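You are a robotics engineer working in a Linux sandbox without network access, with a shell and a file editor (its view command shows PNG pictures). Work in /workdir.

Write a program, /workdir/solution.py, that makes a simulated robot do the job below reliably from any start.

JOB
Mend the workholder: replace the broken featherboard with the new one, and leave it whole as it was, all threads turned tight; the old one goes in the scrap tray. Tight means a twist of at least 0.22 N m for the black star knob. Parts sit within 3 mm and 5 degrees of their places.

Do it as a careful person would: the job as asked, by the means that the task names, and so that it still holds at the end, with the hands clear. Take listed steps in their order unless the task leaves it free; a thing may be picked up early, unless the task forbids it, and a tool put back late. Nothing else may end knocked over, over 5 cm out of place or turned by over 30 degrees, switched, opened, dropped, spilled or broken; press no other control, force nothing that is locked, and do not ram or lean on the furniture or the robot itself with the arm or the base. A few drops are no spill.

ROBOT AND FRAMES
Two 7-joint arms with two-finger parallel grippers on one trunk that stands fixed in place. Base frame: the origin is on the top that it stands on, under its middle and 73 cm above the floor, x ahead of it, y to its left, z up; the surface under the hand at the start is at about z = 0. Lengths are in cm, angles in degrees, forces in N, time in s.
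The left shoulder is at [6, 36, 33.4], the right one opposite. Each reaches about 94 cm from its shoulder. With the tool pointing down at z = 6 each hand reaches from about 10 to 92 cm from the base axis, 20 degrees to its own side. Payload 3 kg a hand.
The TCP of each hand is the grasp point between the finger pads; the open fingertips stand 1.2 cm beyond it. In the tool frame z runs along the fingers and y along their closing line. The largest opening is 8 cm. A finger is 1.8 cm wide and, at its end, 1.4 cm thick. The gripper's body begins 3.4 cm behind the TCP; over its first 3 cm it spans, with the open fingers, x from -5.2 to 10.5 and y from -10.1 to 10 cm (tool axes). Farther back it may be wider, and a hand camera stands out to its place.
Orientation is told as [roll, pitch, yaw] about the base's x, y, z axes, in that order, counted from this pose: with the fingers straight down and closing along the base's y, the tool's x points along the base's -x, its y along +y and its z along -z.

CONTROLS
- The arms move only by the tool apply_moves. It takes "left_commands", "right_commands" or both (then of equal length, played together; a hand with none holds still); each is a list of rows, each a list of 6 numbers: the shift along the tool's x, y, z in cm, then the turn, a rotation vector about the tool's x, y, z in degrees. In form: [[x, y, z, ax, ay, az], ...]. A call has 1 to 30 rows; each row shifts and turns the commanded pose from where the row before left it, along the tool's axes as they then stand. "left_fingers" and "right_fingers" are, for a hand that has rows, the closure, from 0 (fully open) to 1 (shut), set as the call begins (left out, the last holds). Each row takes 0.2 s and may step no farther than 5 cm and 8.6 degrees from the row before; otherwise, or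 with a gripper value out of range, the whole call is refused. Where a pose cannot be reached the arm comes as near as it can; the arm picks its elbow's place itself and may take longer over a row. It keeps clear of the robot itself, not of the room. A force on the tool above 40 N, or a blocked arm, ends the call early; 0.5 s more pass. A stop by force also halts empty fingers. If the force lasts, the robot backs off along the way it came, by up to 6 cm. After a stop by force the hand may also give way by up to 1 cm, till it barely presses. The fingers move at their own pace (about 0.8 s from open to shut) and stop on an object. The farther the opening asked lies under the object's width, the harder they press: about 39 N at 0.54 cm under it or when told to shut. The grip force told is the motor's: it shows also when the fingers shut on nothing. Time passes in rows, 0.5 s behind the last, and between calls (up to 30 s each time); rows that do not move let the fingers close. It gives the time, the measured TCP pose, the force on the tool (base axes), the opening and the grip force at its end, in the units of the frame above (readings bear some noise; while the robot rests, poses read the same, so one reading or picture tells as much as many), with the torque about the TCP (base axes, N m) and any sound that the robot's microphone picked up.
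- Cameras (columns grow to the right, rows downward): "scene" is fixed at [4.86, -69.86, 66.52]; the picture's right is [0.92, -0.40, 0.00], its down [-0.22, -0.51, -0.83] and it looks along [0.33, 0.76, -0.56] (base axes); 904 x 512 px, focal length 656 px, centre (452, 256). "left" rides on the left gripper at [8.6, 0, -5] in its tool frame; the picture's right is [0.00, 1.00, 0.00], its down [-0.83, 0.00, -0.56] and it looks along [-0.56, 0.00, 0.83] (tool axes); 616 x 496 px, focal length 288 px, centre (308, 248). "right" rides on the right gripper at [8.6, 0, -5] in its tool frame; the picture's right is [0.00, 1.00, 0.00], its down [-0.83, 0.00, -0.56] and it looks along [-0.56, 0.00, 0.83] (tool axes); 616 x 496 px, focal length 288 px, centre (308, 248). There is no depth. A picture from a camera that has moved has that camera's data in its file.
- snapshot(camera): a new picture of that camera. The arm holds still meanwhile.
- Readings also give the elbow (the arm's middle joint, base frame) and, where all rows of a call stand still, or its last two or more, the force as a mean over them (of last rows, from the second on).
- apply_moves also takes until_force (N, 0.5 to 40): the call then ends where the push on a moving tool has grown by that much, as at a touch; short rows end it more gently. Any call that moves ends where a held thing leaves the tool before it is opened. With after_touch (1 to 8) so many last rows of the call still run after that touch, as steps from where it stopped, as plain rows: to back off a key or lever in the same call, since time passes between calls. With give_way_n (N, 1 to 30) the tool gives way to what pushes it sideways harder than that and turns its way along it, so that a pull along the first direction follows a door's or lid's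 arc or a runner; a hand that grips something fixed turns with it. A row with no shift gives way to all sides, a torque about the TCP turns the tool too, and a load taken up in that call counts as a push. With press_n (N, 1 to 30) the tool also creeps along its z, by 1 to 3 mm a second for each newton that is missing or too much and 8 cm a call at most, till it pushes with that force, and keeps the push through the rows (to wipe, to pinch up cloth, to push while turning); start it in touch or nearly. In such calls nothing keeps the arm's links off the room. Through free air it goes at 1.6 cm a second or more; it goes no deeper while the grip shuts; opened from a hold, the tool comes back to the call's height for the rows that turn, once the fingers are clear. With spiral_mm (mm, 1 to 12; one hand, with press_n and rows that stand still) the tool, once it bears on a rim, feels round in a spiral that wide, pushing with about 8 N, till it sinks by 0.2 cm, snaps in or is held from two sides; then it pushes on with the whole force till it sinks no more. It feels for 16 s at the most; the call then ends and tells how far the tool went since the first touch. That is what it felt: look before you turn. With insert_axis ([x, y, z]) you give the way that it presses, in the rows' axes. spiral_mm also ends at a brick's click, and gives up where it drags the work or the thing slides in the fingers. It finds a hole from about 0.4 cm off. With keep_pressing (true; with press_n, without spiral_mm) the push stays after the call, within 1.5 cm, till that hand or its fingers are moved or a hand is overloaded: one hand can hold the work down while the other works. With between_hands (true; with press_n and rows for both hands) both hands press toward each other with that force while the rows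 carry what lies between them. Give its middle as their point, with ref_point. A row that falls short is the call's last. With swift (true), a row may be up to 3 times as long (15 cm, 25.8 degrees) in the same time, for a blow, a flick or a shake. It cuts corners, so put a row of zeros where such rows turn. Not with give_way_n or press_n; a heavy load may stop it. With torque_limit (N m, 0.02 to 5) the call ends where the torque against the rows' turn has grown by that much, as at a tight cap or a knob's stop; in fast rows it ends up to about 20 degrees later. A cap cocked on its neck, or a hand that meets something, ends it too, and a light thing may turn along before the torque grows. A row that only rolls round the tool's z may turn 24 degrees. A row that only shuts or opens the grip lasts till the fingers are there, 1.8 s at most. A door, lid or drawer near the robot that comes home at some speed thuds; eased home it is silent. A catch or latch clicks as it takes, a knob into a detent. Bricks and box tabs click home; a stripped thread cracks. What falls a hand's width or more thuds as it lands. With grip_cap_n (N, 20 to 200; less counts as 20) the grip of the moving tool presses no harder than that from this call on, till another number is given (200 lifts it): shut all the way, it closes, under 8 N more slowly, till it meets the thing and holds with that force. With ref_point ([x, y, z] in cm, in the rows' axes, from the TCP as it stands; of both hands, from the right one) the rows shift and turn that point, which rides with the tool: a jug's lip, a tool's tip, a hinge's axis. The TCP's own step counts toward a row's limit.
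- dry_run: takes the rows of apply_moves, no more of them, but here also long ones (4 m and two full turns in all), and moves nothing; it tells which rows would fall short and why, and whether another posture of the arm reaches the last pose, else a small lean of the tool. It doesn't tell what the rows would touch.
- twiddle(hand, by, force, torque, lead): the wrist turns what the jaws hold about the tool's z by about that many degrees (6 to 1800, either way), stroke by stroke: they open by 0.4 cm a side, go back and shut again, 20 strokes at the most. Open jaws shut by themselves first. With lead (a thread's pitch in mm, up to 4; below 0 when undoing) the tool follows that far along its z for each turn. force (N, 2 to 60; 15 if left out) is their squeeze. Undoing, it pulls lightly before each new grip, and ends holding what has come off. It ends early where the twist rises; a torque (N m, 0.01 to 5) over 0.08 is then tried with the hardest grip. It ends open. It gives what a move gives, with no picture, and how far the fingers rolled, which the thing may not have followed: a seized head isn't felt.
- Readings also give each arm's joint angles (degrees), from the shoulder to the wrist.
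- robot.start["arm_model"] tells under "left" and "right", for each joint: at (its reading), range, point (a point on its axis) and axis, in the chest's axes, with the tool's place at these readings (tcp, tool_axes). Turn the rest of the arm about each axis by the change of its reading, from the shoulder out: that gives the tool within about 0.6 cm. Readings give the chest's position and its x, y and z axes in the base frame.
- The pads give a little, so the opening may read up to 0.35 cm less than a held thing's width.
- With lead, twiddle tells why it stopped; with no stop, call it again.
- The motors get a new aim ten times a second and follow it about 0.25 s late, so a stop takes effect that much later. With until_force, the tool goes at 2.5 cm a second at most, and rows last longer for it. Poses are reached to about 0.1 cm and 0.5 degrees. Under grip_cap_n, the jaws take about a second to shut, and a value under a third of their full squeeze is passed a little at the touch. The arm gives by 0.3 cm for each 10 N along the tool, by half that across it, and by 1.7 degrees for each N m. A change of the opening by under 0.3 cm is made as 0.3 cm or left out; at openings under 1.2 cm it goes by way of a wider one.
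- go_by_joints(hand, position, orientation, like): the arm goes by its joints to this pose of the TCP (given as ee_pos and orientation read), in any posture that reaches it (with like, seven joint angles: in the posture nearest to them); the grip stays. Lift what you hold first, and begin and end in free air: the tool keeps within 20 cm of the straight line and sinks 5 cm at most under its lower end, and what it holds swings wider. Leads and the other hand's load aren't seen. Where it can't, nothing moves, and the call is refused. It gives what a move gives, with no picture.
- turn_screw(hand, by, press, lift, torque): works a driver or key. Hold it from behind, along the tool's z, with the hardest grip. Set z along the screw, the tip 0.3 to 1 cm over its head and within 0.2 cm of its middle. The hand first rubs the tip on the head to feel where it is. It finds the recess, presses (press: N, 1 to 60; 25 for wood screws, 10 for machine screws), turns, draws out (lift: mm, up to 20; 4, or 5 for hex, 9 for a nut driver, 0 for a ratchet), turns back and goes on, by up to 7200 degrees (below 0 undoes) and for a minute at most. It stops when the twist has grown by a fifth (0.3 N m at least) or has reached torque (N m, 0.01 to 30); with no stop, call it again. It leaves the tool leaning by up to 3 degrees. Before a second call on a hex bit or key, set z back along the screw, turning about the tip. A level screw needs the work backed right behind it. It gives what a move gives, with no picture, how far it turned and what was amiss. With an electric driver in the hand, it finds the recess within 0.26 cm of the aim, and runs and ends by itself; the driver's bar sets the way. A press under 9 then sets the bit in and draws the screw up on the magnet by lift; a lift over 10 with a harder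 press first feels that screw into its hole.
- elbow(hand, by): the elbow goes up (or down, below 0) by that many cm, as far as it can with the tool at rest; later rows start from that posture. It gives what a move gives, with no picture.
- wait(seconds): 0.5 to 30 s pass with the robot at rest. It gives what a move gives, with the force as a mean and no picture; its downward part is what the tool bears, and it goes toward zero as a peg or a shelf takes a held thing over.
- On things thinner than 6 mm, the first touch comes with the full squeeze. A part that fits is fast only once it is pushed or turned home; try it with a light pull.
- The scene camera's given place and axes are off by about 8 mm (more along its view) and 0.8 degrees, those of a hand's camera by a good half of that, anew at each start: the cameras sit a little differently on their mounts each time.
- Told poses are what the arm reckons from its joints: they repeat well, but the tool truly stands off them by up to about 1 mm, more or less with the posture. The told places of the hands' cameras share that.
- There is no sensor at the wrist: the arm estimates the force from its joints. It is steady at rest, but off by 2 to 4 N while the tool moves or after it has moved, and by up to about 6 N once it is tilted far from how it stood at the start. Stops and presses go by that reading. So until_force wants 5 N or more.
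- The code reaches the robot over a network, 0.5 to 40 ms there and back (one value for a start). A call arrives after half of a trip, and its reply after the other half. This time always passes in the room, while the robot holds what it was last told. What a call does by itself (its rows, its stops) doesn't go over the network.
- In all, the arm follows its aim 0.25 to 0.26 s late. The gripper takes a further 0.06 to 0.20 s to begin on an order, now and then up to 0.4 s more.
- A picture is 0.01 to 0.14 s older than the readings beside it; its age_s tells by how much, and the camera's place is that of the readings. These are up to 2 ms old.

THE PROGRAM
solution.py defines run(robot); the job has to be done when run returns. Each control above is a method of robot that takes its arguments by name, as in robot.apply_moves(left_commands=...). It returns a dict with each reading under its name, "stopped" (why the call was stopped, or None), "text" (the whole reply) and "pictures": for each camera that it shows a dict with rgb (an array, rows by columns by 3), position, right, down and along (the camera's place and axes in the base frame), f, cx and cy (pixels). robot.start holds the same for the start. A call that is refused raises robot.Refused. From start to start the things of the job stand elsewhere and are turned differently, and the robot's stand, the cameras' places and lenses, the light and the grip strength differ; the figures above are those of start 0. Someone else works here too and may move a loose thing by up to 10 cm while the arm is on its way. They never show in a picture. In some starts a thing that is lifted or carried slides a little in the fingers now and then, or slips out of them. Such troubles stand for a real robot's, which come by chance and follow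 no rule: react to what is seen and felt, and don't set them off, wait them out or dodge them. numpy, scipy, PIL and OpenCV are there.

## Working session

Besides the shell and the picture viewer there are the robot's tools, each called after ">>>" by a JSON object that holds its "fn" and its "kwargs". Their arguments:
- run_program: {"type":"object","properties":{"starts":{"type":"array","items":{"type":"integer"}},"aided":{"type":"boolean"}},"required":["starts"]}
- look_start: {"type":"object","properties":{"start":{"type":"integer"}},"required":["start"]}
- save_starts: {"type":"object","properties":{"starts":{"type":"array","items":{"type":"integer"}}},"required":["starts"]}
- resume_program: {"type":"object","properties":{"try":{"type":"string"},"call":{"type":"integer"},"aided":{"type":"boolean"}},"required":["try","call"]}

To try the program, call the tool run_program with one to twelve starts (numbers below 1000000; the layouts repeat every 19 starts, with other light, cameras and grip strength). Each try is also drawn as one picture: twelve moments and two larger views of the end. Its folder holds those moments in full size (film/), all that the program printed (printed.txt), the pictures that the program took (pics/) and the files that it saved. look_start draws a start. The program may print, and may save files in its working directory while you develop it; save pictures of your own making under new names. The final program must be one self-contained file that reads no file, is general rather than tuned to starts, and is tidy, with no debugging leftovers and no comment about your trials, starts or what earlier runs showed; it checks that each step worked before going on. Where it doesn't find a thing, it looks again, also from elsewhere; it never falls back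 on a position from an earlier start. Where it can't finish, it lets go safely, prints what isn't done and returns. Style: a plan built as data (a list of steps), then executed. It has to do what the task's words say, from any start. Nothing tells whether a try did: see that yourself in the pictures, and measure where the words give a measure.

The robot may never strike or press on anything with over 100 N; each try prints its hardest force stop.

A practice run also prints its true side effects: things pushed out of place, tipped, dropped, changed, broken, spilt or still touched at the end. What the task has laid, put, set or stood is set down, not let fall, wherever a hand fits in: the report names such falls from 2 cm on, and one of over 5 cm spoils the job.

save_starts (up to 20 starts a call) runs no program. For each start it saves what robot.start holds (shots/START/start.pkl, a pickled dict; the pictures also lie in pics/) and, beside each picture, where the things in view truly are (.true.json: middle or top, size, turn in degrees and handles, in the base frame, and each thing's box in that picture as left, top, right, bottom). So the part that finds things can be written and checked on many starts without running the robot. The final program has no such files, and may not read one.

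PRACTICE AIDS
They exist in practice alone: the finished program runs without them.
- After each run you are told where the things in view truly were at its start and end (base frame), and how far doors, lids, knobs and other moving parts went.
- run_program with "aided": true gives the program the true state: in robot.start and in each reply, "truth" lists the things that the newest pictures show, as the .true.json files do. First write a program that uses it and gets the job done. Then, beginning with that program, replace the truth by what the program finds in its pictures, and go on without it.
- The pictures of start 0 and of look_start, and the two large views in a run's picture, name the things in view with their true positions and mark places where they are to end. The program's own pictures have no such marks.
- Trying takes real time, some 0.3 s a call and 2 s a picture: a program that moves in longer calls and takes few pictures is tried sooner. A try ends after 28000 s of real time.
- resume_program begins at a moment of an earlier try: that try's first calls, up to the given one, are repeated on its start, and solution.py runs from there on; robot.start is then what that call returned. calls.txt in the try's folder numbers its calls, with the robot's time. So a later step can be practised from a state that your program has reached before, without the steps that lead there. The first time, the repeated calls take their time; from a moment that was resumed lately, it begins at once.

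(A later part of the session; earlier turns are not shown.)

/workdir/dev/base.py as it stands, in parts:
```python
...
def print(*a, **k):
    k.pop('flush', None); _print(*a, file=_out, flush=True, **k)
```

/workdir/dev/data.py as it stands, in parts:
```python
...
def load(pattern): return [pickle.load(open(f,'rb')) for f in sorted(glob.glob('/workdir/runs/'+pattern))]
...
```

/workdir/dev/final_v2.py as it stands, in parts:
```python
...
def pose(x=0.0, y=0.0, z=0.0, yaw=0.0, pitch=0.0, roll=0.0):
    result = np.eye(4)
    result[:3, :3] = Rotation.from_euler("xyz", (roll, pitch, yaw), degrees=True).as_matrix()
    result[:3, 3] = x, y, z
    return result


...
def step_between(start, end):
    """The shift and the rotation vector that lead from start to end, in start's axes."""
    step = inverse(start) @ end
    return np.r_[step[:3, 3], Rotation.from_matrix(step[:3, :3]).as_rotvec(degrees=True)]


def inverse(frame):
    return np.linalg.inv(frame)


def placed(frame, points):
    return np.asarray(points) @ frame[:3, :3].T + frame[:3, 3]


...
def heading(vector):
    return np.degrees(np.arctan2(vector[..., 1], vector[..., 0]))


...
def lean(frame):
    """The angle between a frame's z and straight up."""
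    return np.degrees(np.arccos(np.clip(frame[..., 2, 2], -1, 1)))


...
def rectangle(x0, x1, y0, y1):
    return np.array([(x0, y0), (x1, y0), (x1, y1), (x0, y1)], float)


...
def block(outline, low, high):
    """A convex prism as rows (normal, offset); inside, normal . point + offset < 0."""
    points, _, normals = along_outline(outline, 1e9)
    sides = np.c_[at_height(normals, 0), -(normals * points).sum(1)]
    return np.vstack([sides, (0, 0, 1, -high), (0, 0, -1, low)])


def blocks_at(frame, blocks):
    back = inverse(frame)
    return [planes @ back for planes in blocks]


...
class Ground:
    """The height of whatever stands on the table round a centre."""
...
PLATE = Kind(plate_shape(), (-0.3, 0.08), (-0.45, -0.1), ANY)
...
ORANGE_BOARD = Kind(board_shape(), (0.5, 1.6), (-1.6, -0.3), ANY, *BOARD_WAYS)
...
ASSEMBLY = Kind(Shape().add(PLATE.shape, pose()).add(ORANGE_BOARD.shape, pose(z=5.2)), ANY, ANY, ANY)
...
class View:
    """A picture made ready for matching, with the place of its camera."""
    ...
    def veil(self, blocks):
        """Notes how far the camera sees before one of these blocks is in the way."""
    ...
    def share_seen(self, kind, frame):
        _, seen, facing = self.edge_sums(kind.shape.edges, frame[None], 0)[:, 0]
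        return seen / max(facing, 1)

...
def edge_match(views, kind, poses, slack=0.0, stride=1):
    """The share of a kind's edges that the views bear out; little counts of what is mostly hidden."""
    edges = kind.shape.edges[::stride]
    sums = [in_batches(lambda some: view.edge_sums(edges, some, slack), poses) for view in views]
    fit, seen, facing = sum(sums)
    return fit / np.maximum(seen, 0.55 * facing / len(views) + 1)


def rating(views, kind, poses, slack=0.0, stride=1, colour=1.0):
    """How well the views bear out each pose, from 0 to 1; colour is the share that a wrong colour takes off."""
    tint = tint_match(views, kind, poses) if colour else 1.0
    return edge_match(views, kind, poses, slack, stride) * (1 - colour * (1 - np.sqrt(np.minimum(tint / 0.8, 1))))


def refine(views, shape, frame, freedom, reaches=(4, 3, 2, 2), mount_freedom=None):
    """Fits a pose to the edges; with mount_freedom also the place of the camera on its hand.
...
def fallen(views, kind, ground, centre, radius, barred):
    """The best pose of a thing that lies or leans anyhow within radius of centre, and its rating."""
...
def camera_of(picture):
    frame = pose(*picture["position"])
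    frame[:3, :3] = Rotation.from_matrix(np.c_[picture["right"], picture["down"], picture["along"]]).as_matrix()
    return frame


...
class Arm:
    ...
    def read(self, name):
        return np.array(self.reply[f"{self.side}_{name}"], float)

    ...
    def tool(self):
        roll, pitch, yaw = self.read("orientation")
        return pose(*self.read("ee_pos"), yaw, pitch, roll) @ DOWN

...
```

View /tmp/v318.png

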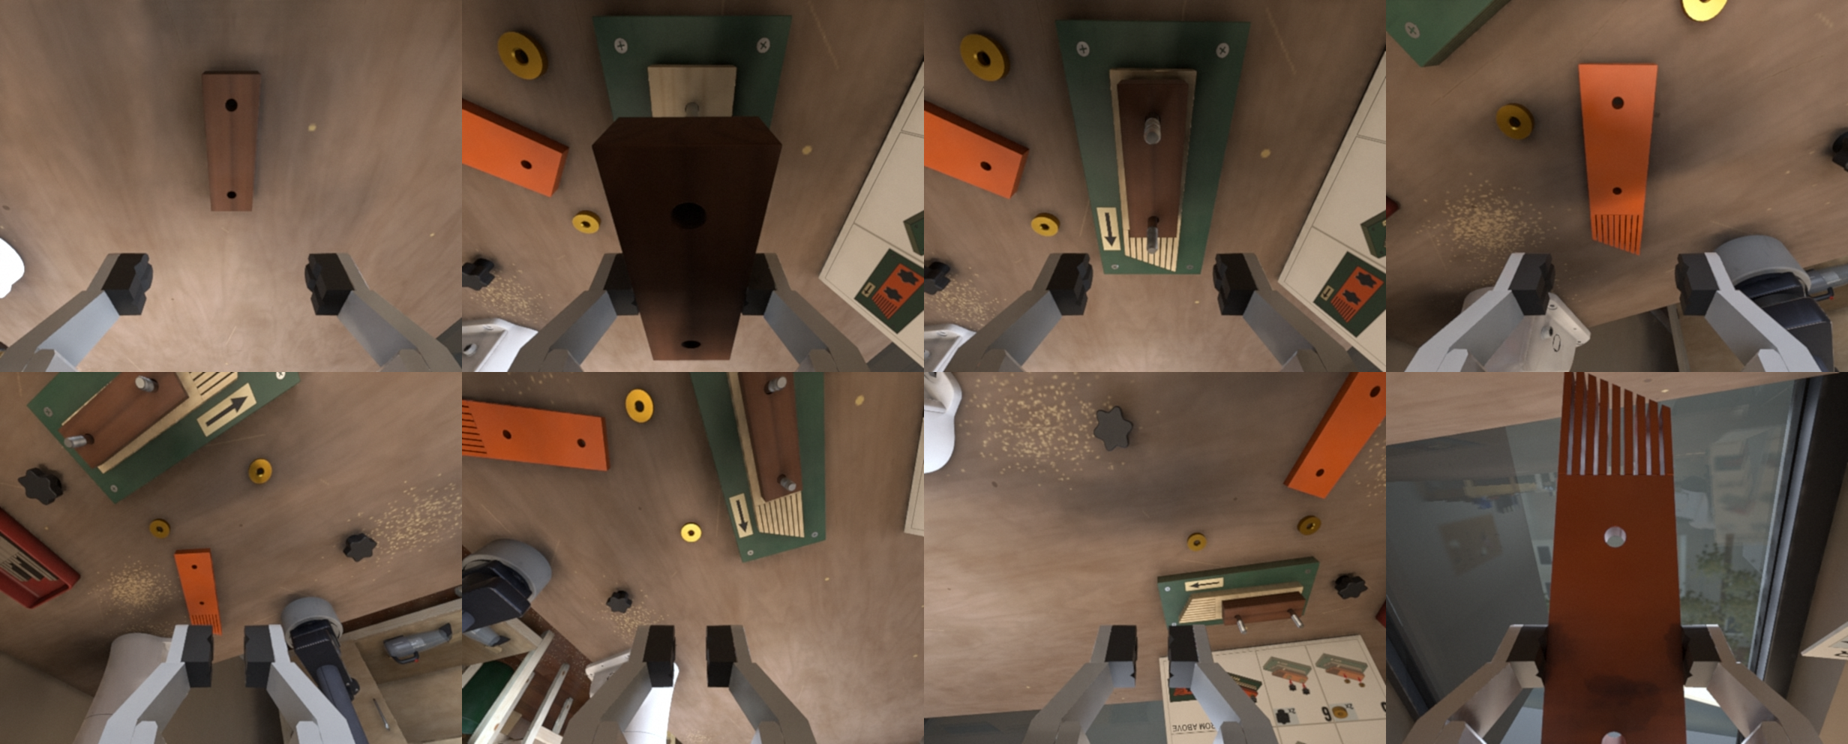

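```bash
cd /workdir && sed -n 196,677p solution.py; ls dev dev/src
```

```text
# ---------------------------------------------------------------- shapes

class Shape:
    """What the cameras and the planner know of a rigid thing."""

    def __init__(self):
        self.edges = np.zeros((0, 4, 3))   # point, tangent, normals of the two faces
        self.skin = np.zeros((0, 2, 3))    # point, normal: where its colour shows
        self.blocks = []

    def line(self, outline, z, up=1, spacing=0.5, walled=False):
        """Adds an edge that runs round an outline on a face, or round the face."""
        points, tangents, normals = along_outline(outline, spacing)
        cap = np.tile((0.0, 0.0, up), (len(points), 1))
        wall = at_height(normals, 0) if walled else cap
        edges = np.stack([at_height(points, z), at_height(tangents, 0), cap, wall], 1)
        self.edges = np.concatenate([self.edges, edges])
        return self

    def paint(self, points, normals):
        skin = np.stack(np.broadcast_arrays(points, np.asarray(normals, float)), 1)
        self.skin = np.concatenate([self.skin, skin])
        return self

    def prism(self, outline, low, high, spacing=0.5, core=None, painted=None):
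        """Adds a prism; core is a convex stand-in for its outline, painted its coloured line."""
        self.line(outline, high, 1, spacing, True).line(outline, low, -1, spacing, True)
        self.blocks.append(block(outline if core is None else core, low, high))
        if painted is not None:
            points, _, _ = along_outline(painted, 4 * spacing)
            self.paint(at_height(points, high), (0, 0, 1)).paint(at_height(points, low), (0, 0, -1))
        return self

    def holes(self, places, radius, low, high):
        for x in places:
            rim = circle(radius, x, count=12)
            self.line(rim, high).line(rim, low, -1)
        return self

    def add(self, other, frame):
        """Takes in another shape, placed at frame."""
        edges, skin = other.edges @ frame[:3, :3].T, other.skin @ frame[:3, :3].T
        edges[:, 0] += frame[:3, 3]
        skin[:, 0] += frame[:3, 3]
        self.edges = np.concatenate([self.edges, edges])
        self.skin = np.concatenate([self.skin, skin])
        self.blocks += blocks_at(frame, other.blocks)
        return self

    def points(self, frame):
        return placed(frame, self.edges[:, 0])


STUDS = (-4.0, 4.0)
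STUD_TOP = 8.35
PITCH = 0.125
TRAY_FLOOR = 0.4


def board_shape():
    outline = np.array([(-6.5, -2.7), (10.65, -2.7), (13.35, 2.7), (-6.5, 2.7)])
    shape = Shape().prism(outline, 0, 1.4, painted=rectangle(-5.7, 6.0, -1.7, 1.7))
    return shape.holes(STUDS, 0.45, 0, 1.4)


def spacer_shape():
    shape = Shape().prism(rectangle(-6, 6, -2, 2), 0, 2, painted=rectangle(-5.3, 5.3, -1.2, 1.2))
    return shape.holes(STUDS, 0.45, 0, 2)


def washer_shape():
    shape = Shape().prism(circle(1.4), 0, 0.8, core=circle(1.45, count=8), painted=circle(1, count=10))
    points, _, normals = along_outline(circle(1.4, count=10), 1)
    return shape.paint(at_height(points, 0.4), at_height(normals, 0)).holes([0], 0.5, 0, 0.8)


def knob_shape():
    star = circle(1.79, count=48, ripple=0.3)
    shape = Shape().prism(star, 1.38, 2.7, core=circle(2.15, count=6), painted=circle(1.2, count=12))
    hub = circle(1.1, count=20)
    shape.line(hub, 0, -1, walled=True).blocks.append(block(circle(1.1, count=8), 0, 1.38))
    points, _, normals = along_outline(circle(1.6, count=10), 2)
    return shape.paint(at_height(points, 2.05), at_height(normals, 0))


def plate_shape():
    shape = Shape().prism(rectangle(-9, 16, -6, 6), 0, 1.8, 0.7, painted=rectangle(-8.3, 15.3, -5.7, 5.4))
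    shape.line(rectangle(5.5, 11.55, -5.42, -3.6), 1.8, spacing=0.4)
    for x, y in itertools.product((-7.5, 14.53), (-4.5, 4.5)):
        shape.line(circle(0.4, x, y, 10), 1.8)
    return shape


def tray_shape():
    shape = Shape().prism(rectangle(-12, 12, -5.5, 5.5), 0, 3, 0.8)
    walls = ((-12, 12, -5.5, -5.2), (-12, 12, 5.2, 5.5), (-12, -11.7, -5.5, 5.5), (11.7, 12, -5.5, 5.5))
    shape.blocks = [block(rectangle(*wall), 0, 3) for wall in walls]
    shape.blocks.append(block(rectangle(-12, 12, -5.5, 5.5), 0, TRAY_FLOOR))
    floor, _, _ = along_outline(rectangle(-10.5, 10.5, -4, 4), 2)
    return shape.paint(at_height(floor, 2), (0, 0, 1))


def leaflet_shape():
    """A card tent, of which only the printed face is matched."""
    face = Shape().line(rectangle(-21, 21, 0, 29.7), 0, spacing=1.5)
    face.paint(grid((-20.4, -10, 0, 10, 20.4), (1, 6, 13, 20, 24), [0]), (0, 0, 1))
    shape = Shape().add(face, pose(0, -9.65, roll=63.2))
    tent = block(np.array([(-9.65, 0), (9.65, 0), (3.75, 26.5)]), -21, 21)
    shape.blocks = blocks_at(pose(yaw=90, roll=90), [tent])
    return shape


@dataclass(eq=False)
class Kind:
    """A sort of thing: its shape, its colour and its symmetry."""
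    shape: Shape
    red: tuple              # range of log(red / green)
    blue: tuple             # range of log(blue / green)
    light: tuple            # range of log(brightness / that of the surroundings)
    period: float = 360.0   # the turn about z that leaves it as it was
    rolls: tuple = (0,)     # the turns about x at which it can lie
    tips: tuple = (75,)     # the leans at which it tips from one way of lying to the next
    black: float = -9.0     # where it is darker than this, it may mirror any hue

    @cached_property
    def size(self):
        """How far it reaches from its origin."""
        return float(np.linalg.norm(self.shape.edges[:, 0, :2], axis=1).max())

    @cached_property
    def middle(self):
        points = self.shape.edges[:, 0]
        return (points.min(0) + points.max(0)) / 2

    @cached_property
    def rests(self):
        """Its poses when it lies on the table in each way that it can."""
        frames = [pose(roll=roll) for roll in self.rolls]
        return [shifted(frame, z=-self.shape.points(frame)[:, 2].min()) for frame in frames]


ANY = (-9.0, 9.0)
BOARD_WAYS = (360, (0, 180, 90, -90), (75, 105))
PLATE = Kind(plate_shape(), (-0.3, 0.08), (-0.45, -0.1), ANY)
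LEAFLET = Kind(leaflet_shape(), (0.0, 0.2), (-0.25, 0.0), (-0.15, 9.0))
TRAY = Kind(tray_shape(), (0.45, 1.6), (-0.45, 0.0), ANY, 180)
NEW_BOARD = Kind(board_shape(), (-0.05, 0.3), (-0.5, 0.0), (0.15, 9.0), *BOARD_WAYS)
OLD_BOARD = Kind(board_shape(), (0.15, 0.55), (-0.55, -0.1), (-9.0, 0.4), *BOARD_WAYS)
ORANGE_BOARD = Kind(board_shape(), (0.5, 1.6), (-1.6, -0.3), ANY, *BOARD_WAYS)
SPACER = Kind(spacer_shape(), (0.36, 0.75), (-0.55, -0.15), (-9.0, 0.2), 180, (0, 90), (63,))
WASHER = Kind(washer_shape(), (0.15, 0.56), (-3.0, -0.75), ANY, 0, (0, 90))
KNOB = Kind(knob_shape(), (-0.05, 0.23), (-0.21, 0.1), (-9.0, -0.35), 60, (0, 60, 90, 180), (33, 80, 119), -0.9)
ASSEMBLY = Kind(Shape().add(PLATE.shape, pose()).add(ORANGE_BOARD.shape, pose(z=5.2)), ANY, ANY, ANY)


# ---------------------------------------------------------------- vision

DIRECTIONS = 8
SLACKS = np.array([0, 1, 2, 4, 7, 12])   # pixels by which an edge may be off
COARSE = 4                               # pixels in a cell of the depth map


class View:
    """A picture made ready for matching, with the place of its camera."""

    def __init__(self, picture, camera):
        self.camera = camera
        self.focal = picture["f"]
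        self.centre = np.array([picture["cx"], picture["cy"]]) - 0.5
        rgb = picture["rgb"].astype(np.float32)
        self.height, self.width = rgb.shape[:2]
        self.image = cv2.GaussianBlur(rgb, (0, 0), 0.7)
        self.edges = self.edge_maps(np.log(rgb + 25))
        tones = np.log(cv2.GaussianBlur(rgb, (0, 0), 1.5) + 4)
        light = tones.mean(2)
        small = cv2.resize(light * 45, None, fx=0.25, fy=0.25, interpolation=cv2.INTER_AREA)
        around = cv2.resize(cv2.medianBlur(small.astype(np.uint8), 41), light.shape[::-1]) / 45
        self.tones = (tones[..., 0] - tones[..., 1], tones[..., 2] - tones[..., 1], light - around)
        self.tints = {}
        self.veil([])

    @staticmethod
    def edge_maps(image):
        """How clearly an edge of each direction runs within each slack of each pixel."""
        y, x = np.mgrid[-6:7, -6:7].astype(np.float32)
        slopes = []
        for angle in np.arange(DIRECTIONS) * np.pi / DIRECTIONS:
            along = x * np.cos(angle) + y * np.sin(angle)
            across = y * np.cos(angle) - x * np.sin(angle)
            kernel = across * np.exp(-0.5 * (across ** 2 + (along / 2.2) ** 2))
            slope = cv2.filter2D(image, -1, (kernel / (kernel * across).sum()).astype(np.float32))
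            slopes.append(np.sqrt((slope ** 2).sum(2)))
        slopes = np.array(slopes)
        strength = np.maximum(slopes - np.roll(slopes, DIRECTIONS // 2, 0), 0) ** 2
        maps = (255 * strength / (strength + 0.03 ** 2)).astype(np.uint8)
        discs = [cv2.getStructuringElement(cv2.MORPH_ELLIPSE, (2 * r + 1, 2 * r + 1)) for r in SLACKS]
        return np.array([[cv2.blur(cv2.dilate(m, disc), (r | 1, r | 1)) for m in maps]
                         for r, disc in zip(SLACKS, discs)])

    def tint(self, kind):
        """How well each pixel has the colour of a kind, from 0 to 1."""
        if kind not in self.tints:
            fit = 1.0
            for tone, (low, high), soft in zip(self.tones, (kind.red, kind.blue, kind.light), (0.1, 0.15, 0.4)):
                fit = fit * np.clip(1 - np.maximum(low - tone, tone - high) / soft, 0, 1)
            self.tints[kind] = np.clip((kind.black - self.tones[2]) / 0.3, fit, 1).astype(np.float32)
        return self.tints[kind]

    def veil(self, blocks):
        """Notes how far the camera sees before one of these blocks is in the way."""
        rows, columns = np.mgrid[0:self.height:COARSE, 0:self.width:COARSE] + (COARSE - 1) / 2
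        rays = np.dstack([(columns - self.centre[0]) / self.focal,
                          (rows - self.centre[1]) / self.focal, np.ones(rows.shape)])
        depth = first_hit(rays, blocks_at(inverse(self.camera), blocks))
        self.depth = cv2.erode(depth.astype(np.float32), np.ones((3, 3), np.uint8))
        return self

    def pixels(self, x, y, z):
        """Column, row and visibility of points in the camera's axes."""
        scale = self.focal / np.maximum(z, 0.5)
        column, row = x * scale + self.centre[0], y * scale + self.centre[1]
        inside = (z > 0.5) & (column > 3) & (column < self.width - 4) & (row > 3) & (row < self.height - 4)
        column, row = np.where(inside, column, 0), np.where(inside, row, 0)
        cell = self.depth[row.astype(int) // COARSE, column.astype(int) // COARSE]
        return column, row, inside & (z < cell + 0.3 + 0.04 * z)

    def project(self, poses, features):
        """Camera coordinates of each feature's point at each pose, and whether it faces the camera."""
        frames = (inverse(self.camera) @ poses).astype(np.float32)
        turn, shift = frames[:, :3, :3], frames[:, :3, 3:]
        points = features[:, 0].astype(np.float32)
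        eye = -(turn * shift).sum(1)
        facing = False
        for normals in features[:, len(features[0]) // 2:].transpose(1, 0, 2):
            facing = facing | (eye @ normals.T > (normals * points).sum(1))
        return (turn @ points.T + shift).transpose(1, 0, 2), turn, facing

    def tint_sums(self, kind, poses):
        place, _, facing = self.project(poses, kind.shape.skin)
        column, row, seen = self.pixels(*place)
        seen &= facing
        fit = self.tint(kind)[(row + 0.5).astype(int), (column + 0.5).astype(int)]
        return np.array([(fit * seen).sum(1), seen.sum(1)])

    def edge_sums(self, edges, poses, slack):
        (x, y, z), turn, facing = self.project(poses, edges)
        column, row, seen = self.pixels(x, y, z)
        seen &= facing
        dx, dy, dz = (turn @ edges[:, 1].T.astype(np.float32)).transpose(1, 0, 2)
        angle = np.arctan2(dy * z - y * dz, dx * z - x * dz)
        direction = np.rint(angle * (DIRECTIONS / np.pi)).astype(int) % DIRECTIONS
        wanted = slack * self.focal / max(float(np.median(z[:, 0])), 3.0)
        maps = self.edges[np.abs(SLACKS - wanted).argmin()]
        fit = maps[direction, (row + 0.5).astype(int), (column + 0.5).astype(int)]
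        return np.array([(fit * seen).sum(1) / 255, seen.sum(1), facing.sum(1)])

    def share_seen(self, kind, frame):
        _, seen, facing = self.edge_sums(kind.shape.edges, frame[None], 0)[:, 0]
        return seen / max(facing, 1)

    def matches(self, edges, frame, reach):
        """The edges in view, each with the miss in pixels to the edge that the picture has near it.

        Gives their points in the camera's axes, the change of each miss with that
        point, the misses and their weights.
        """
        place, turn, facing = self.project(frame[None], edges)
        place = place[:, 0].T.astype(float)
        column, row, seen = self.pixels(*place.T)
        seen &= facing[0]
        place, pixel = place[seen], np.c_[column, row][seen]
        if not len(place):
            return place, place, np.zeros(0), np.zeros(0)
        way = edges[seen, 1] @ turn[0].T
        along = unit(way[:, :2] * place[:, 2:] - place[:, :2] * way[:, 2:] + 1e-9)
        across = along[:, ::-1] * (1, -1)
        offsets = np.arange(-reach - 1, reach + 1.1, 0.5)
        profile = 0
        for side in (-1.5, 0, 1.5):
            line = (pixel + side * along)[:, None] + offsets[:, None] * across[:, None]
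            profile = profile + cv2.remap(self.image, line.astype(np.float32), None, cv2.INTER_LINEAR,
                                          borderMode=cv2.BORDER_REPLICATE) / 3
        slope = np.linalg.norm(profile[:, 2:] - profile[:, :-2], axis=2)
        before, here, after = slope[:, :-2], slope[:, 1:-1], slope[:, 2:]
        contrast = (here / (profile.mean((1, 2))[:, None] + 40)) ** 2
        clear = contrast / (contrast + 0.05 ** 2)
        worth = clear * (here >= before) * (here >= after) * np.exp(-(offsets[2:-2] / reach) ** 2)
        pick = np.arange(len(place)), worth.argmax(1)
        bend = np.minimum(before[pick] - 2 * here[pick] + after[pick], -1e-6)
        miss = offsets[2:-2][pick[1]] + 0.25 * np.clip((before[pick] - after[pick]) / bend, -1, 1)
        lever = np.c_[across, -(across * place[:, :2]).sum(1) / place[:, 2]] * self.focal / place[:, 2:]
        return place, lever, miss, clear[pick] * (worth[pick] > 0)


def nudged(poses, steps):
    """Poses shifted along the outer axes and turned about their own origins."""
    moves = twists(steps)
    result = moves @ poses
    result[..., :3, 3] = poses[..., :3, 3] + moves[..., :3, 3]
    return result


def in_batches(function, poses):
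    return np.concatenate([function(poses[i:i + 4000]) for i in range(0, len(poses), 4000)], axis=-1)


def tint_match(views, kind, poses):
    fit, seen = sum(in_batches(lambda some: view.tint_sums(kind, some), poses) for view in views)
    return fit / np.maximum(seen, 2)


def edge_match(views, kind, poses, slack=0.0, stride=1):
    """The share of a kind's edges that the views bear out; little counts of what is mostly hidden."""
    edges = kind.shape.edges[::stride]
    sums = [in_batches(lambda some: view.edge_sums(edges, some, slack), poses) for view in views]
    fit, seen, facing = sum(sums)
    return fit / np.maximum(seen, 0.55 * facing / len(views) + 1)


def rating(views, kind, poses, slack=0.0, stride=1, colour=1.0):
    """How well the views bear out each pose, from 0 to 1; colour is the share that a wrong colour takes off."""
    tint = tint_match(views, kind, poses) if colour else 1.0
    return edge_match(views, kind, poses, slack, stride) * (1 - colour * (1 - np.sqrt(np.minimum(tint / 0.8, 1))))


def refine(views, shape, frame, freedom, reaches=(4, 3, 2, 2), mount_freedom=None):
    """Fits a pose to the edges; with mount_freedom also the place of the camera on its hand.

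    A freedom tells how far each of three shifts and three turns may be off.
    Gives the pose and the camera's correction, which the views have taken on.
    """
    limits = np.r_[freedom, np.zeros(6) if mount_freedom is None else mount_freedom] + 1e-5
    total, correction = np.zeros(12), np.eye(4)
    for reach in reaches:
        levers, misses, weights = [], [], []
        for view in views:
            place, lever, miss, weight = view.matches(shape.edges, frame, reach)
            outer = lever @ view.camera[:3, :3].T
            arm = placed(view.camera, place) - frame[:3, 3]
            levers.append(np.c_[outer, np.radians(np.cross(arm, outer)),
                                -lever, -np.radians(np.cross(place, lever))])
            misses.append(miss)
            weights.append(weight)
        levers, misses, weights = np.vstack(levers), np.concatenate(misses), np.concatenate(weights)
        step = np.zeros(12)
        for tolerance in (reach, reach / 2, reach / 3, reach / 4):
            trust = weights / (1 + ((misses - levers @ step) / tolerance) ** 2)
            step = np.linalg.solve((levers.T * trust) @ levers + np.diag(limits ** -2),
                                   (levers.T * trust) @ misses - total / limits ** 2)
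        total += step
        frame = nudged(frame, step[:6])
        if mount_freedom is not None:
            correction = correction @ twists(step[6:])
            for view in views:
                view.camera = view.camera @ twists(step[6:])
    return frame, correction


def best_distinct(poses, scores, size, cell, count):
    """The best poses, only one of each bunch."""
    order = np.argsort(-scores)[:30 * count]
    best = poses[order]
    keys = np.rint(np.c_[best[:, :3, 3], size * best[:, :3, 0], size * best[:, :3, 2]] / cell)
    first = np.sort(np.unique(keys, axis=0, return_index=True)[1])
    return best[first[:count]]


def search(views, kind, guesses, spread, freedom, colour=1.0, reaches=(4, 3, 2, 2), barred=()):
    """The best pose within spread (three shifts, three turns) of any guess, and its rating.

    The thing's middle cannot be in any of the barred blocks.
    """
    def allowed(poses):
        return clearances(placed_at_each(poses, kind.middle[None])[:, 0], barred) > 0

    spread, slack = np.array(spread, float), max(spread[:3])
    poses = guesses[allowed(guesses)]
    if not len(poses):
        return np.eye(4), 0.0
    if colour == 1:
        tints = tint_match(views, kind, poses)
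        poses = poses[np.argsort(-tints)[:min(max((tints > 0.3).sum(), 1), 60000)]]
    chance = np.random.default_rng(0)
    for count, stride in ((300, 3), (100, 2), (40, 1), (6, 1)):
        scores = rating(views, kind, poses, slack, stride, colour) * allowed(poses)
        poses = best_distinct(poses, scores, kind.size, 2.5 * slack + 0.2, count)
        if count > 6:
            steps = chance.uniform(-1, 1, (len(poses), 30, 6)) * spread
            steps[:, 0] = 0
            poses = nudged(np.repeat(poses, 30, axis=0), steps.reshape(-1, 6))
            spread, slack = spread * 0.55, slack * 0.5
    poses = np.array([refine(views, kind.shape, frame, freedom, reaches)[0] for frame in poses])
    scores = rating(views, kind, poses, colour=colour) * allowed(poses)
    return poses[scores.argmax()], float(scores.max())


def around(frame, x, y, z, about_x, about_y, about_z):
    """The poses on a grid of shifts and turns round a pose."""
    steps = grid(x, y, z, about_x, about_y, about_z)
    return nudged(np.tile(frame, (len(steps), 1, 1)), steps)


def colour_near(views, kind, points):
    """How much of a kind's colour shows round each point; a hidden point counts for little."""
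    total = np.zeros(len(points))
    for view in views:
        place = placed(inverse(view.camera), points).T
        column, row, seen = view.pixels(*place)
        width = int(np.clip(kind.size * view.focal / np.median(np.abs(place[2])), 3, 151))
        near = cv2.blur(view.tint(kind), (width, width))[row.astype(int), column.astype(int)]
        total += near * np.where(seen, 1, 0.4 * (column > 0))
    return total


def lying_about(views, kind, centre, radius, barred, rests=(np.eye(4),)):
    """The best pose of a thing that rests on the table within radius of centre, and its rating."""
    step = float(np.clip(radius / 20, 0.3, 0.25 + kind.size / 12))
    turn = min(np.degrees(1.6 * step / kind.size), 20.0)
    spots = disc(centre, radius, step)
    guesses = []
    for rest in rests:
        period = kind.period if abs(rest[2, 2]) > 0.99 else 360.0
        yaws = np.linspace(0, period, max(int(period / turn), 1), endpoint=False)
        colour = colour_near(views, kind, spots + (0, 0, placed(rest, kind.shape.skin[:, 0])[:, 2].mean()))
        best = np.argsort(-colour)[:600000 // len(yaws) // len(rests)]
        near = spots[best[colour[best] > 0.12]]
        frames = np.tile([pose(yaw=yaw) @ rest for yaw in yaws], (len(near), 1, 1, 1))
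        frames[..., :3, 3] += near[:, None]
        guesses.append(frames.reshape(-1, 4, 4))
    spread = (0.6 * step, 0.6 * step, 0, 0, 0, 0.6 * turn)
    return search(views, kind, np.concatenate(guesses), spread, (1, 1, 0, 0, 0, 5), barred=barred)


def borne_out(views, kind, frame, score):
    """How sure a find from one view is in the light of all; one that is partly hidden in each counts less."""
    seen = max(view.share_seen(kind, frame) for view in views)
    return (score + rating(views, kind, frame[None], 0.8)[0]) / 2 * min(seen / 0.7, 1)


def leaning_poses(kind, ground, spots, turn, spins):
    """Poses in which a thing rests on the ground with its middle over one of the spots."""
    points = kind.shape.edges[::len(kind.shape.edges) // 45, 0]
    leanings = grid((0, 7, -7, 15, -15, 25, -25), (0, 14, -14, 30, -30))
    poses = []
    for roll, spin in itertools.product(kind.rolls, spins):
        leaning = np.array([pose(pitch=pitch, roll=roll + aside) for pitch, aside in leanings])
        for yaw in np.arange(0, 360, turn):
            frames = pose(yaw=yaw) @ leaning @ pose(yaw=spin) @ pose(*-kind.middle)
            heights = ground.lift_for(placed_at_each(frames, points) + spots[:, None, None])
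            lowest = heights < heights.min(1, keepdims=True) + 0.05 + 0.03 * kind.size
            spot, way = np.nonzero(lowest | ~leanings.any(1))
            frames = frames[way]
            frames[:, :3, 3] += np.c_[spots[spot, :2], heights[spot, way]]
            poses.append(frames)
    return np.concatenate(poses)


def fallen(views, kind, ground, centre, radius, barred):
    """The best pose of a thing that lies or leans anyhow within radius of centre, and its rating."""
    step = 0.4 + kind.size / 16
    turn = min(np.degrees(2 * step / kind.size), 15.0)
    spread = (0.6 * step, 0.6 * step, 0.2, 0.25 * turn, 0.25 * turn, 0.6 * turn)
    spots = disc(centre, radius, step)
    above = spots + np.outer(ground.under(spots) + 1, (0, 0, 1))
    colour = colour_near(views, kind, above) - (clearances(above, barred) < 0)
    spots = spots[np.argsort(-colour)[:int(150 + 30 * kind.size)]]
    finds = []
    for spins in ((0,), (0, 20, 40) if kind is KNOB else (0,)):
        guesses = leaning_poses(kind, ground, spots, turn, spins)
        finds.append(search(views, kind, guesses, spread, (1, 1, 1, 8, 8, 8), 1, (6, 4, 3, 2, 2), barred))
        spots = disc(placed(finds[0][0], kind.middle), 3.5 * step, step)
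    frame, score = max(finds, key=lambda find: find[1])
    options = [(frame, score - 0.07, score)]
    for roll in {0, 180} & set(kind.rolls):
        level = pose(*placed(frame, kind.middle), heading(frame[:, 0]), roll=roll) @ pose(*-kind.middle)
        level = shifted(level, z=ground.lift_for(placed(level, kind.shape.edges[:, 0] * (0.8, 0.8, 1))))
        level = refine(views, kind.shape, level, (1, 1, 0, 0, 0, 5))[0]
        options.append((level, *rating(views, kind, level[None]).repeat(2)))
    frame, _, score = max(options, key=lambda option: option[1])
    return frame, float(score)


dev:
base.py
build.sh
bundle.pkl
bundle.py
calls.py
colstat.py
data.py
e1.py
e10.py
e11.py
e12.py
e2.py
e3.py
e4.py
e5.py
e6.py
e7.py
e8.py
e9.py
ed.py
final_v1.py
final_v2.py
harness.py
hh.sh
hunts.py
inj_alley.py
inj_drag.py
inj_drop.py
inj_flip.py
inj_lift.py
lay.pkl
lg.sh
lib.py
mix.py
mklay.py
mont.py
mount0.pkl
mount1.pkl
mount11.pkl
mount2.pkl
mount3.pkl
mount4.pkl
mount6.pkl
mount9.pkl
ortho.py
ov.sh
plansim.py
probe_hand.py
rect.py
slips.py
src
src_v1
src_v2
src_v3
src_v4
src_v5
src_v6
src_v7
src_v8
sv.py
sv.sh
sv2.py
t1.py
t10.py
t11.py
t12.py
t13.py
t14.py
t15.py
t16.py
t17.py
t18.py
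t19.py
t2.py
t20.py
t21.py
t22.py
t23.py
t24.py
t25.py
t26.py
t27.py
t28.py
t3.py
t4.py
t5.py
t6.py
t7.py
t8.py
t9.py
tr.sh

dev/src:
a_geometry.py
b_vision.py
c_arm.py
d_scene.py
e_job.py
```

```bash
cd /workdir && cat > dev/t29.py <<'E'
import sys,json,glob,pickle,numpy as np,cv2
from PIL import Image
ns={}
exec(open(sys.argv[1] if len(sys.argv)>1 else 'dev/final_v2.py').read(),ns); globals().update(ns)
D='runs/040_start318/pics/'
def pic(n):
    j=json.load(open(D+n+'.json')); j['rgb']=np.array(Image.open(D+n+'.png').convert('RGB')); return j
fs=sorted(f.split('/')[-1][:-4] for f in glob.glob(D+'*left.png')); print(fs)
p=pic(fs[0]); print({k:v for k,v in p.items() if k!='rgb'})
plate=pose(40.5,5.5,0,-90)
cal=[f for f in fs if 20<pic(f)['position'][2]<26][:5]; print(cal)
views=[View(pic(n),camera_of(pic(n))) for n in cal]
mount=np.eye(4); frame=plate
for reaches in ((20,14,10,8),(8,6,4,3,2),(2,2,2)):
    frame,c=refine(views,ASSEMBLY.shape,frame,(0.05,0.05,0,0,0,0.1),reaches,(0.6,0.6,1,0.7,0.7,0.7)); mount=mount@c
print(step_between(np.eye(4),mount),[edge_match([v],ASSEMBLY,frame[None])[0] for v in views])
lens=np.eye(4); lens[:3,:3]=np.c_[(0,1,0),(-.83,0,-.56),(-.56,0,.83)]; lens[:3,3]=8.6,0,-5
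views=[]
for n in ('313_left','315_left','317_left'):
    told=camera_of(pic(n)); v=View(pic(n),told@mount); tool=told@inverse(lens)
    v.veil(blocks_at(tool,[block(rectangle(-1.3,1.3,*sorted((s*0.65,s*14))),-4,1.4) for s in(-1,1)])); views.append(v)
    print(n,tool[:3,3].round(1))
ground=Ground(blocks_at(plate,PLATE.shape.blocks),np.array([20,8,0.]),30)
f,s=fallen(views,ORANGE_BOARD,ground,np.array([20,8,0.]),11,[])
print(f[:3,3],heading(f[:,0]),lean(f),s)
for roll in (0,180):
    k=ORANGE_BOARD
    l=pose(*placed(f,k.middle)[:2],0.7,heading(f[:,0]),roll=roll)@pose(*-k.middle)
    l=refine(views,k.shape,l,(1,1,0,0,0,5))[0]
    print(roll,l[:3,3].round(2),rating(views,k,l[None]),[round(v.share_seen(k,l),2) for v in views])
E
python3 dev/t29.py
```

```text
['000_left', '005_left', '014_left', '017_left', '020_left', '023_left', '026_left', '029_left', '032_left', '099_left', '108_left', '168_left', '177_left', '186_left', '195_left', '204_left', '213_left', '220_left', '229_left', '237_left', '245_left', '253_left', '255_left', '264_left', '265_left', '267_left', '275_left', '284_left', '286_left', '293_left', '302_left', '304_left', '313_left', '315_left', '317_left', '329_left']
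{'position': [40.28, 28.99, 40.17], 'right': [0.0007, 1.0, -0.0003], 'down': [0.8271, -0.0004, 0.5619], 'along': [0.5619, -0.0006, -0.8271], 'f': 287.5, 'cx': 308.0, 'cy': 248.0, 'age_s': 0.032}
['014_left', '017_left', '020_left', '023_left', '026_left']
[ 0.12888836  0.40469347  0.83353125  0.22770864 -0.16911913  0.075623  ] [np.float64(0.7510204081632653), np.float64(0.738656238118516), np.float64(0.7889338731443994), np.float64(0.6446022086995717), np.float64(0.7216190332174001)]
313_left [28.8  0.4 24.1]
315_left [31.1  2.6 24.1]
317_left [19.5 -8.4 24. ]
[17.35496328 13.12686175  1.4       ] 154.29366218940794 179.99999914622634 0.9596016184251477
0 [17.35 13.13 -0.  ] [0.95907179] [np.float64(0.87), np.float64(0.81), np.float64(0.6)]
180 [17.35 13.13  1.4 ] [0.95972611] [np.float64(0.84), np.float64(0.79), np.float64(0.63)]
```

```bash
cd /workdir && cp -r dev/src dev/src_v9 && cat dev/inj_flip.py; echo ------; cat dev/inj_drop.py; echo ------; cat dev/ed.py; cat dev/hunts.py | head -40; cat dev/lg.sh dev/tr.sh
```

```text
def _flip(self, part):
    part.frame = part.frame @ pose(z=1.4, roll=180)
    true_sight = self.sight
    hold, places = self.scene.route(part, "table")
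    _say("flip hold", hold.arm.side, hold.cost)
    real = part.frame @ inverse(pose(z=1.4, roll=180))
    part.frame = real
    self.attune(hold.arm)
    self.sight(hold.arm, part, self.over(hold.arm, part, 16))
    part.frame = part.frame @ pose(z=1.4, roll=180)
    look, self.look_in_hand = self.look_in_hand, lambda arm: None
    for _ in range(3):
        arm = self.take(part, "table")
        self.set_down(arm, "table", arm.stopover)
        if self.flipped(part): break
    self.look_in_hand = look
Job.flip = _flip
Job.flipped = lambda s, p: _say("lean now", lean(p.frame)) or True
PLAN[2:] = [("flip", "new featherboard"), ("put_aside", "new featherboard"), ("withdraw",)]
------

_rng = np.random.default_rng()
_dropped = set()
_bring = Job.bring_over
def _bring_over(self, arm, target, places):
    place = _bring(self, arm, target, places)
    key = (arm.part.name, target)
    if key not in _dropped and not arm.stopover:
        _dropped.add(key)
        if _rng.random() < _P(arm.part, target):
            tilt = _rng.uniform(0, 45) * (1 if arm.part.kind.size < 5 else 0.4)
            goal = arm.aim @ pose(pitch=tilt, roll=_rng.uniform(-15, 15))
            _say("!! INJECT drop", key, round(tilt))
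            arm.glide(shifted(goal, *_rng.uniform(-2, 2, 2), 1))
            arm.fingers(8); arm.fingers(0)
            self.check_grip(arm)
    return place
Job.bring_over = _bring_over
_P = lambda part, target: 0.45
------
def sub(f,a,b,n=1):
    s=open('/workdir/dev/src/'+f).read(); assert s.count(a)>=1,(f,a); assert n==0 or s.count(a)==n,(f,a,s.count(a)); open('/workdir/dev/src/'+f,'w').write(s.replace(a,b))
def cut(f,a,b,new):
    s=open('/workdir/dev/src/'+f).read(); assert s.count(a)==1,(f,a,s.count(a)); i=s.index(a); j=s.index(b,i+1) if b else len(s); open('/workdir/dev/src/'+f,'w').write(s[:i]+new+s[j:])
A,B,C,D,E='a_geometry.py','b_vision.py','c_arm.py','d_scene.py','e_job.py'
# offline set of look_round cases
import re,sys,time,os
exec(open('/workdir/dev/plansim.py').read().split("if __name__")[0])
_src=open('/workdir/dev/lib.py').read(); exec(_src[_src.index('NOM=np.eye'):])
TN={'knob':'black star knob','washer':'thick brass washer','spacer':'walnut spacer'}
def cases(pattern):
    for d in sorted(glob.glob(f'/workdir/runs/{pattern}')):
        last=[]; seen=set()
        for l in open(d+'/log.txt'):
            m=re.search(r'snap s(\d+)',l)
            if m: last.append(int(m[1]))
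            m=re.match(r'  > look_round ([a-z ]+?)  \(',l)
            if m and len(last)>=3:
                run=d.split('/')[-1]; ns=last[-3:]; name=m[1]; last=[]
                S=[snap(run,n) for n in ns]; fr=S[-1]['frames']
                tw=[f[0][:2,3] for k,f in fr.items() if k!=name and k.split()[-1]==name.split()[-1] and 'feather' not in name and f[0] is not None]
                T=[o for s in S for o in s['read']['truth'] if o['name']==TN.get(name.split()[-1],name) and all(np.linalg.norm(np.array(o['centre'][:2])-t)>1.5 for t in tw)]
                if not T: continue
                key=(name,*np.round(T[0]['centre'][:2]),*np.round(fr[name][0][:2,3]/4))
                if key in seen: continue
                seen.add(key); yield run,ns,name,T[0],S
def scene_of(run,S):
    j=Job(Fake(int(run.split('start')[1])%19)); sc=j.scene
    for t in [sc.plate,sc.tray,sc.leaflet,*sc.parts.values()]: t.frame,t.on_studs=S[-1]['frames'][t.name]
    return sc
def views_of(sc,part,S):
    out=[]
    for s in S:
        p=s['pic']; v=View(p,told(p)@s['mount']); v.rgb=p['rgb']; tool=told(p)@inverse(s['lens'])
        v.own=blocks_at(tool,fingers(s['read'][s['hand']+'_grip_width'])); out.append(v.veil(v.own+sc.blocks(part)))
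    return out
if __name__=='__main__':
    radius=float(sys.argv[1]); part_no,parts=int(sys.argv[2]),int(sys.argv[3]); want=sys.argv[4] if len(sys.argv)>4 else ''
    for i,(run,ns,name,T,S) in enumerate(c for c in cases(os.environ.get('RUNS','01[678]_start*')) if re.search(want,c[2])):
        if i%parts!=part_no: continue
        sc=scene_of(run,S); p=sc.parts[name]; V=views_of(sc,p,S); t=time.process_time()
        f,s=fallen(V,p.kind,sc.ground_for(p,11),p.middle,11,sc.barred(p))
        if s<SURE: f,s=max((f,s),fallen(V,p.kind,sc.ground_for(p,26),p.middle,26,sc.barred(p)),key=lambda x:x[1])
        e=np.linalg.norm(placed(f,p.kind.middle)-T['centre']); tl=T['tilt']
        bad=e>0.6 or (abs(lean(f)-tl)>15 and not(180 not in p.kind.rolls and abs(lean(f)+tl-180)<15))
#!/bin/bash
# lg.sh RUN FROM TO : compact log between call numbers
awk -v a=$2 -v b=$3 '{ if (match($0,/^ +#[0-9]+/)) { n=substr($0,RSTART,RLENGTH); gsub(/[ #]/,"",n); c=n+0 } if (c>=a && c<=b) print }' /workdir/runs/$1/log.txt | sed -E "s/^ +//; s/apply_m //; s/'commands': //; s/[{}',]//g; s/\.0([] ])/\1/g; s/ q \[[^]]*\]/${Q:+&}/; s/STOP stopped in row ([0-9]+) \([a-z]+ hand\):/STOP r\1/; s/the force on the tool changed by as much.*/touch/; s/until_force/uf/; s/ cpu [0-9.]+//; s/ Mz -?0\.[0-2][0-9]?//; s/featherboard/fb/g" | cut -c1-${W:-170}
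#!/bin/bash
# tr.sh RUN [FROM TO]: story of troubles
awk -v a=${2:-0} -v b=${3:-9999} '/^ +#[0-9]+/ {c=substr($1,2)+0} c>=a && c<=b && /!!|\?\?|look_round|Traceback|Error/ {print c, $0}' /workdir/runs/$1/log.txt | grep -v 'left the fingers' | sed -E "s/featherboard/fb/g; s/ cpu .*//; s/ +/ /g; s/!! //; s/TROUBLE in //; s/[(),']//g; s/\.0([] ])/\1/g; s/> look_round/LR/" | cut -c1-${W:-120} | head -${N:-40}
```

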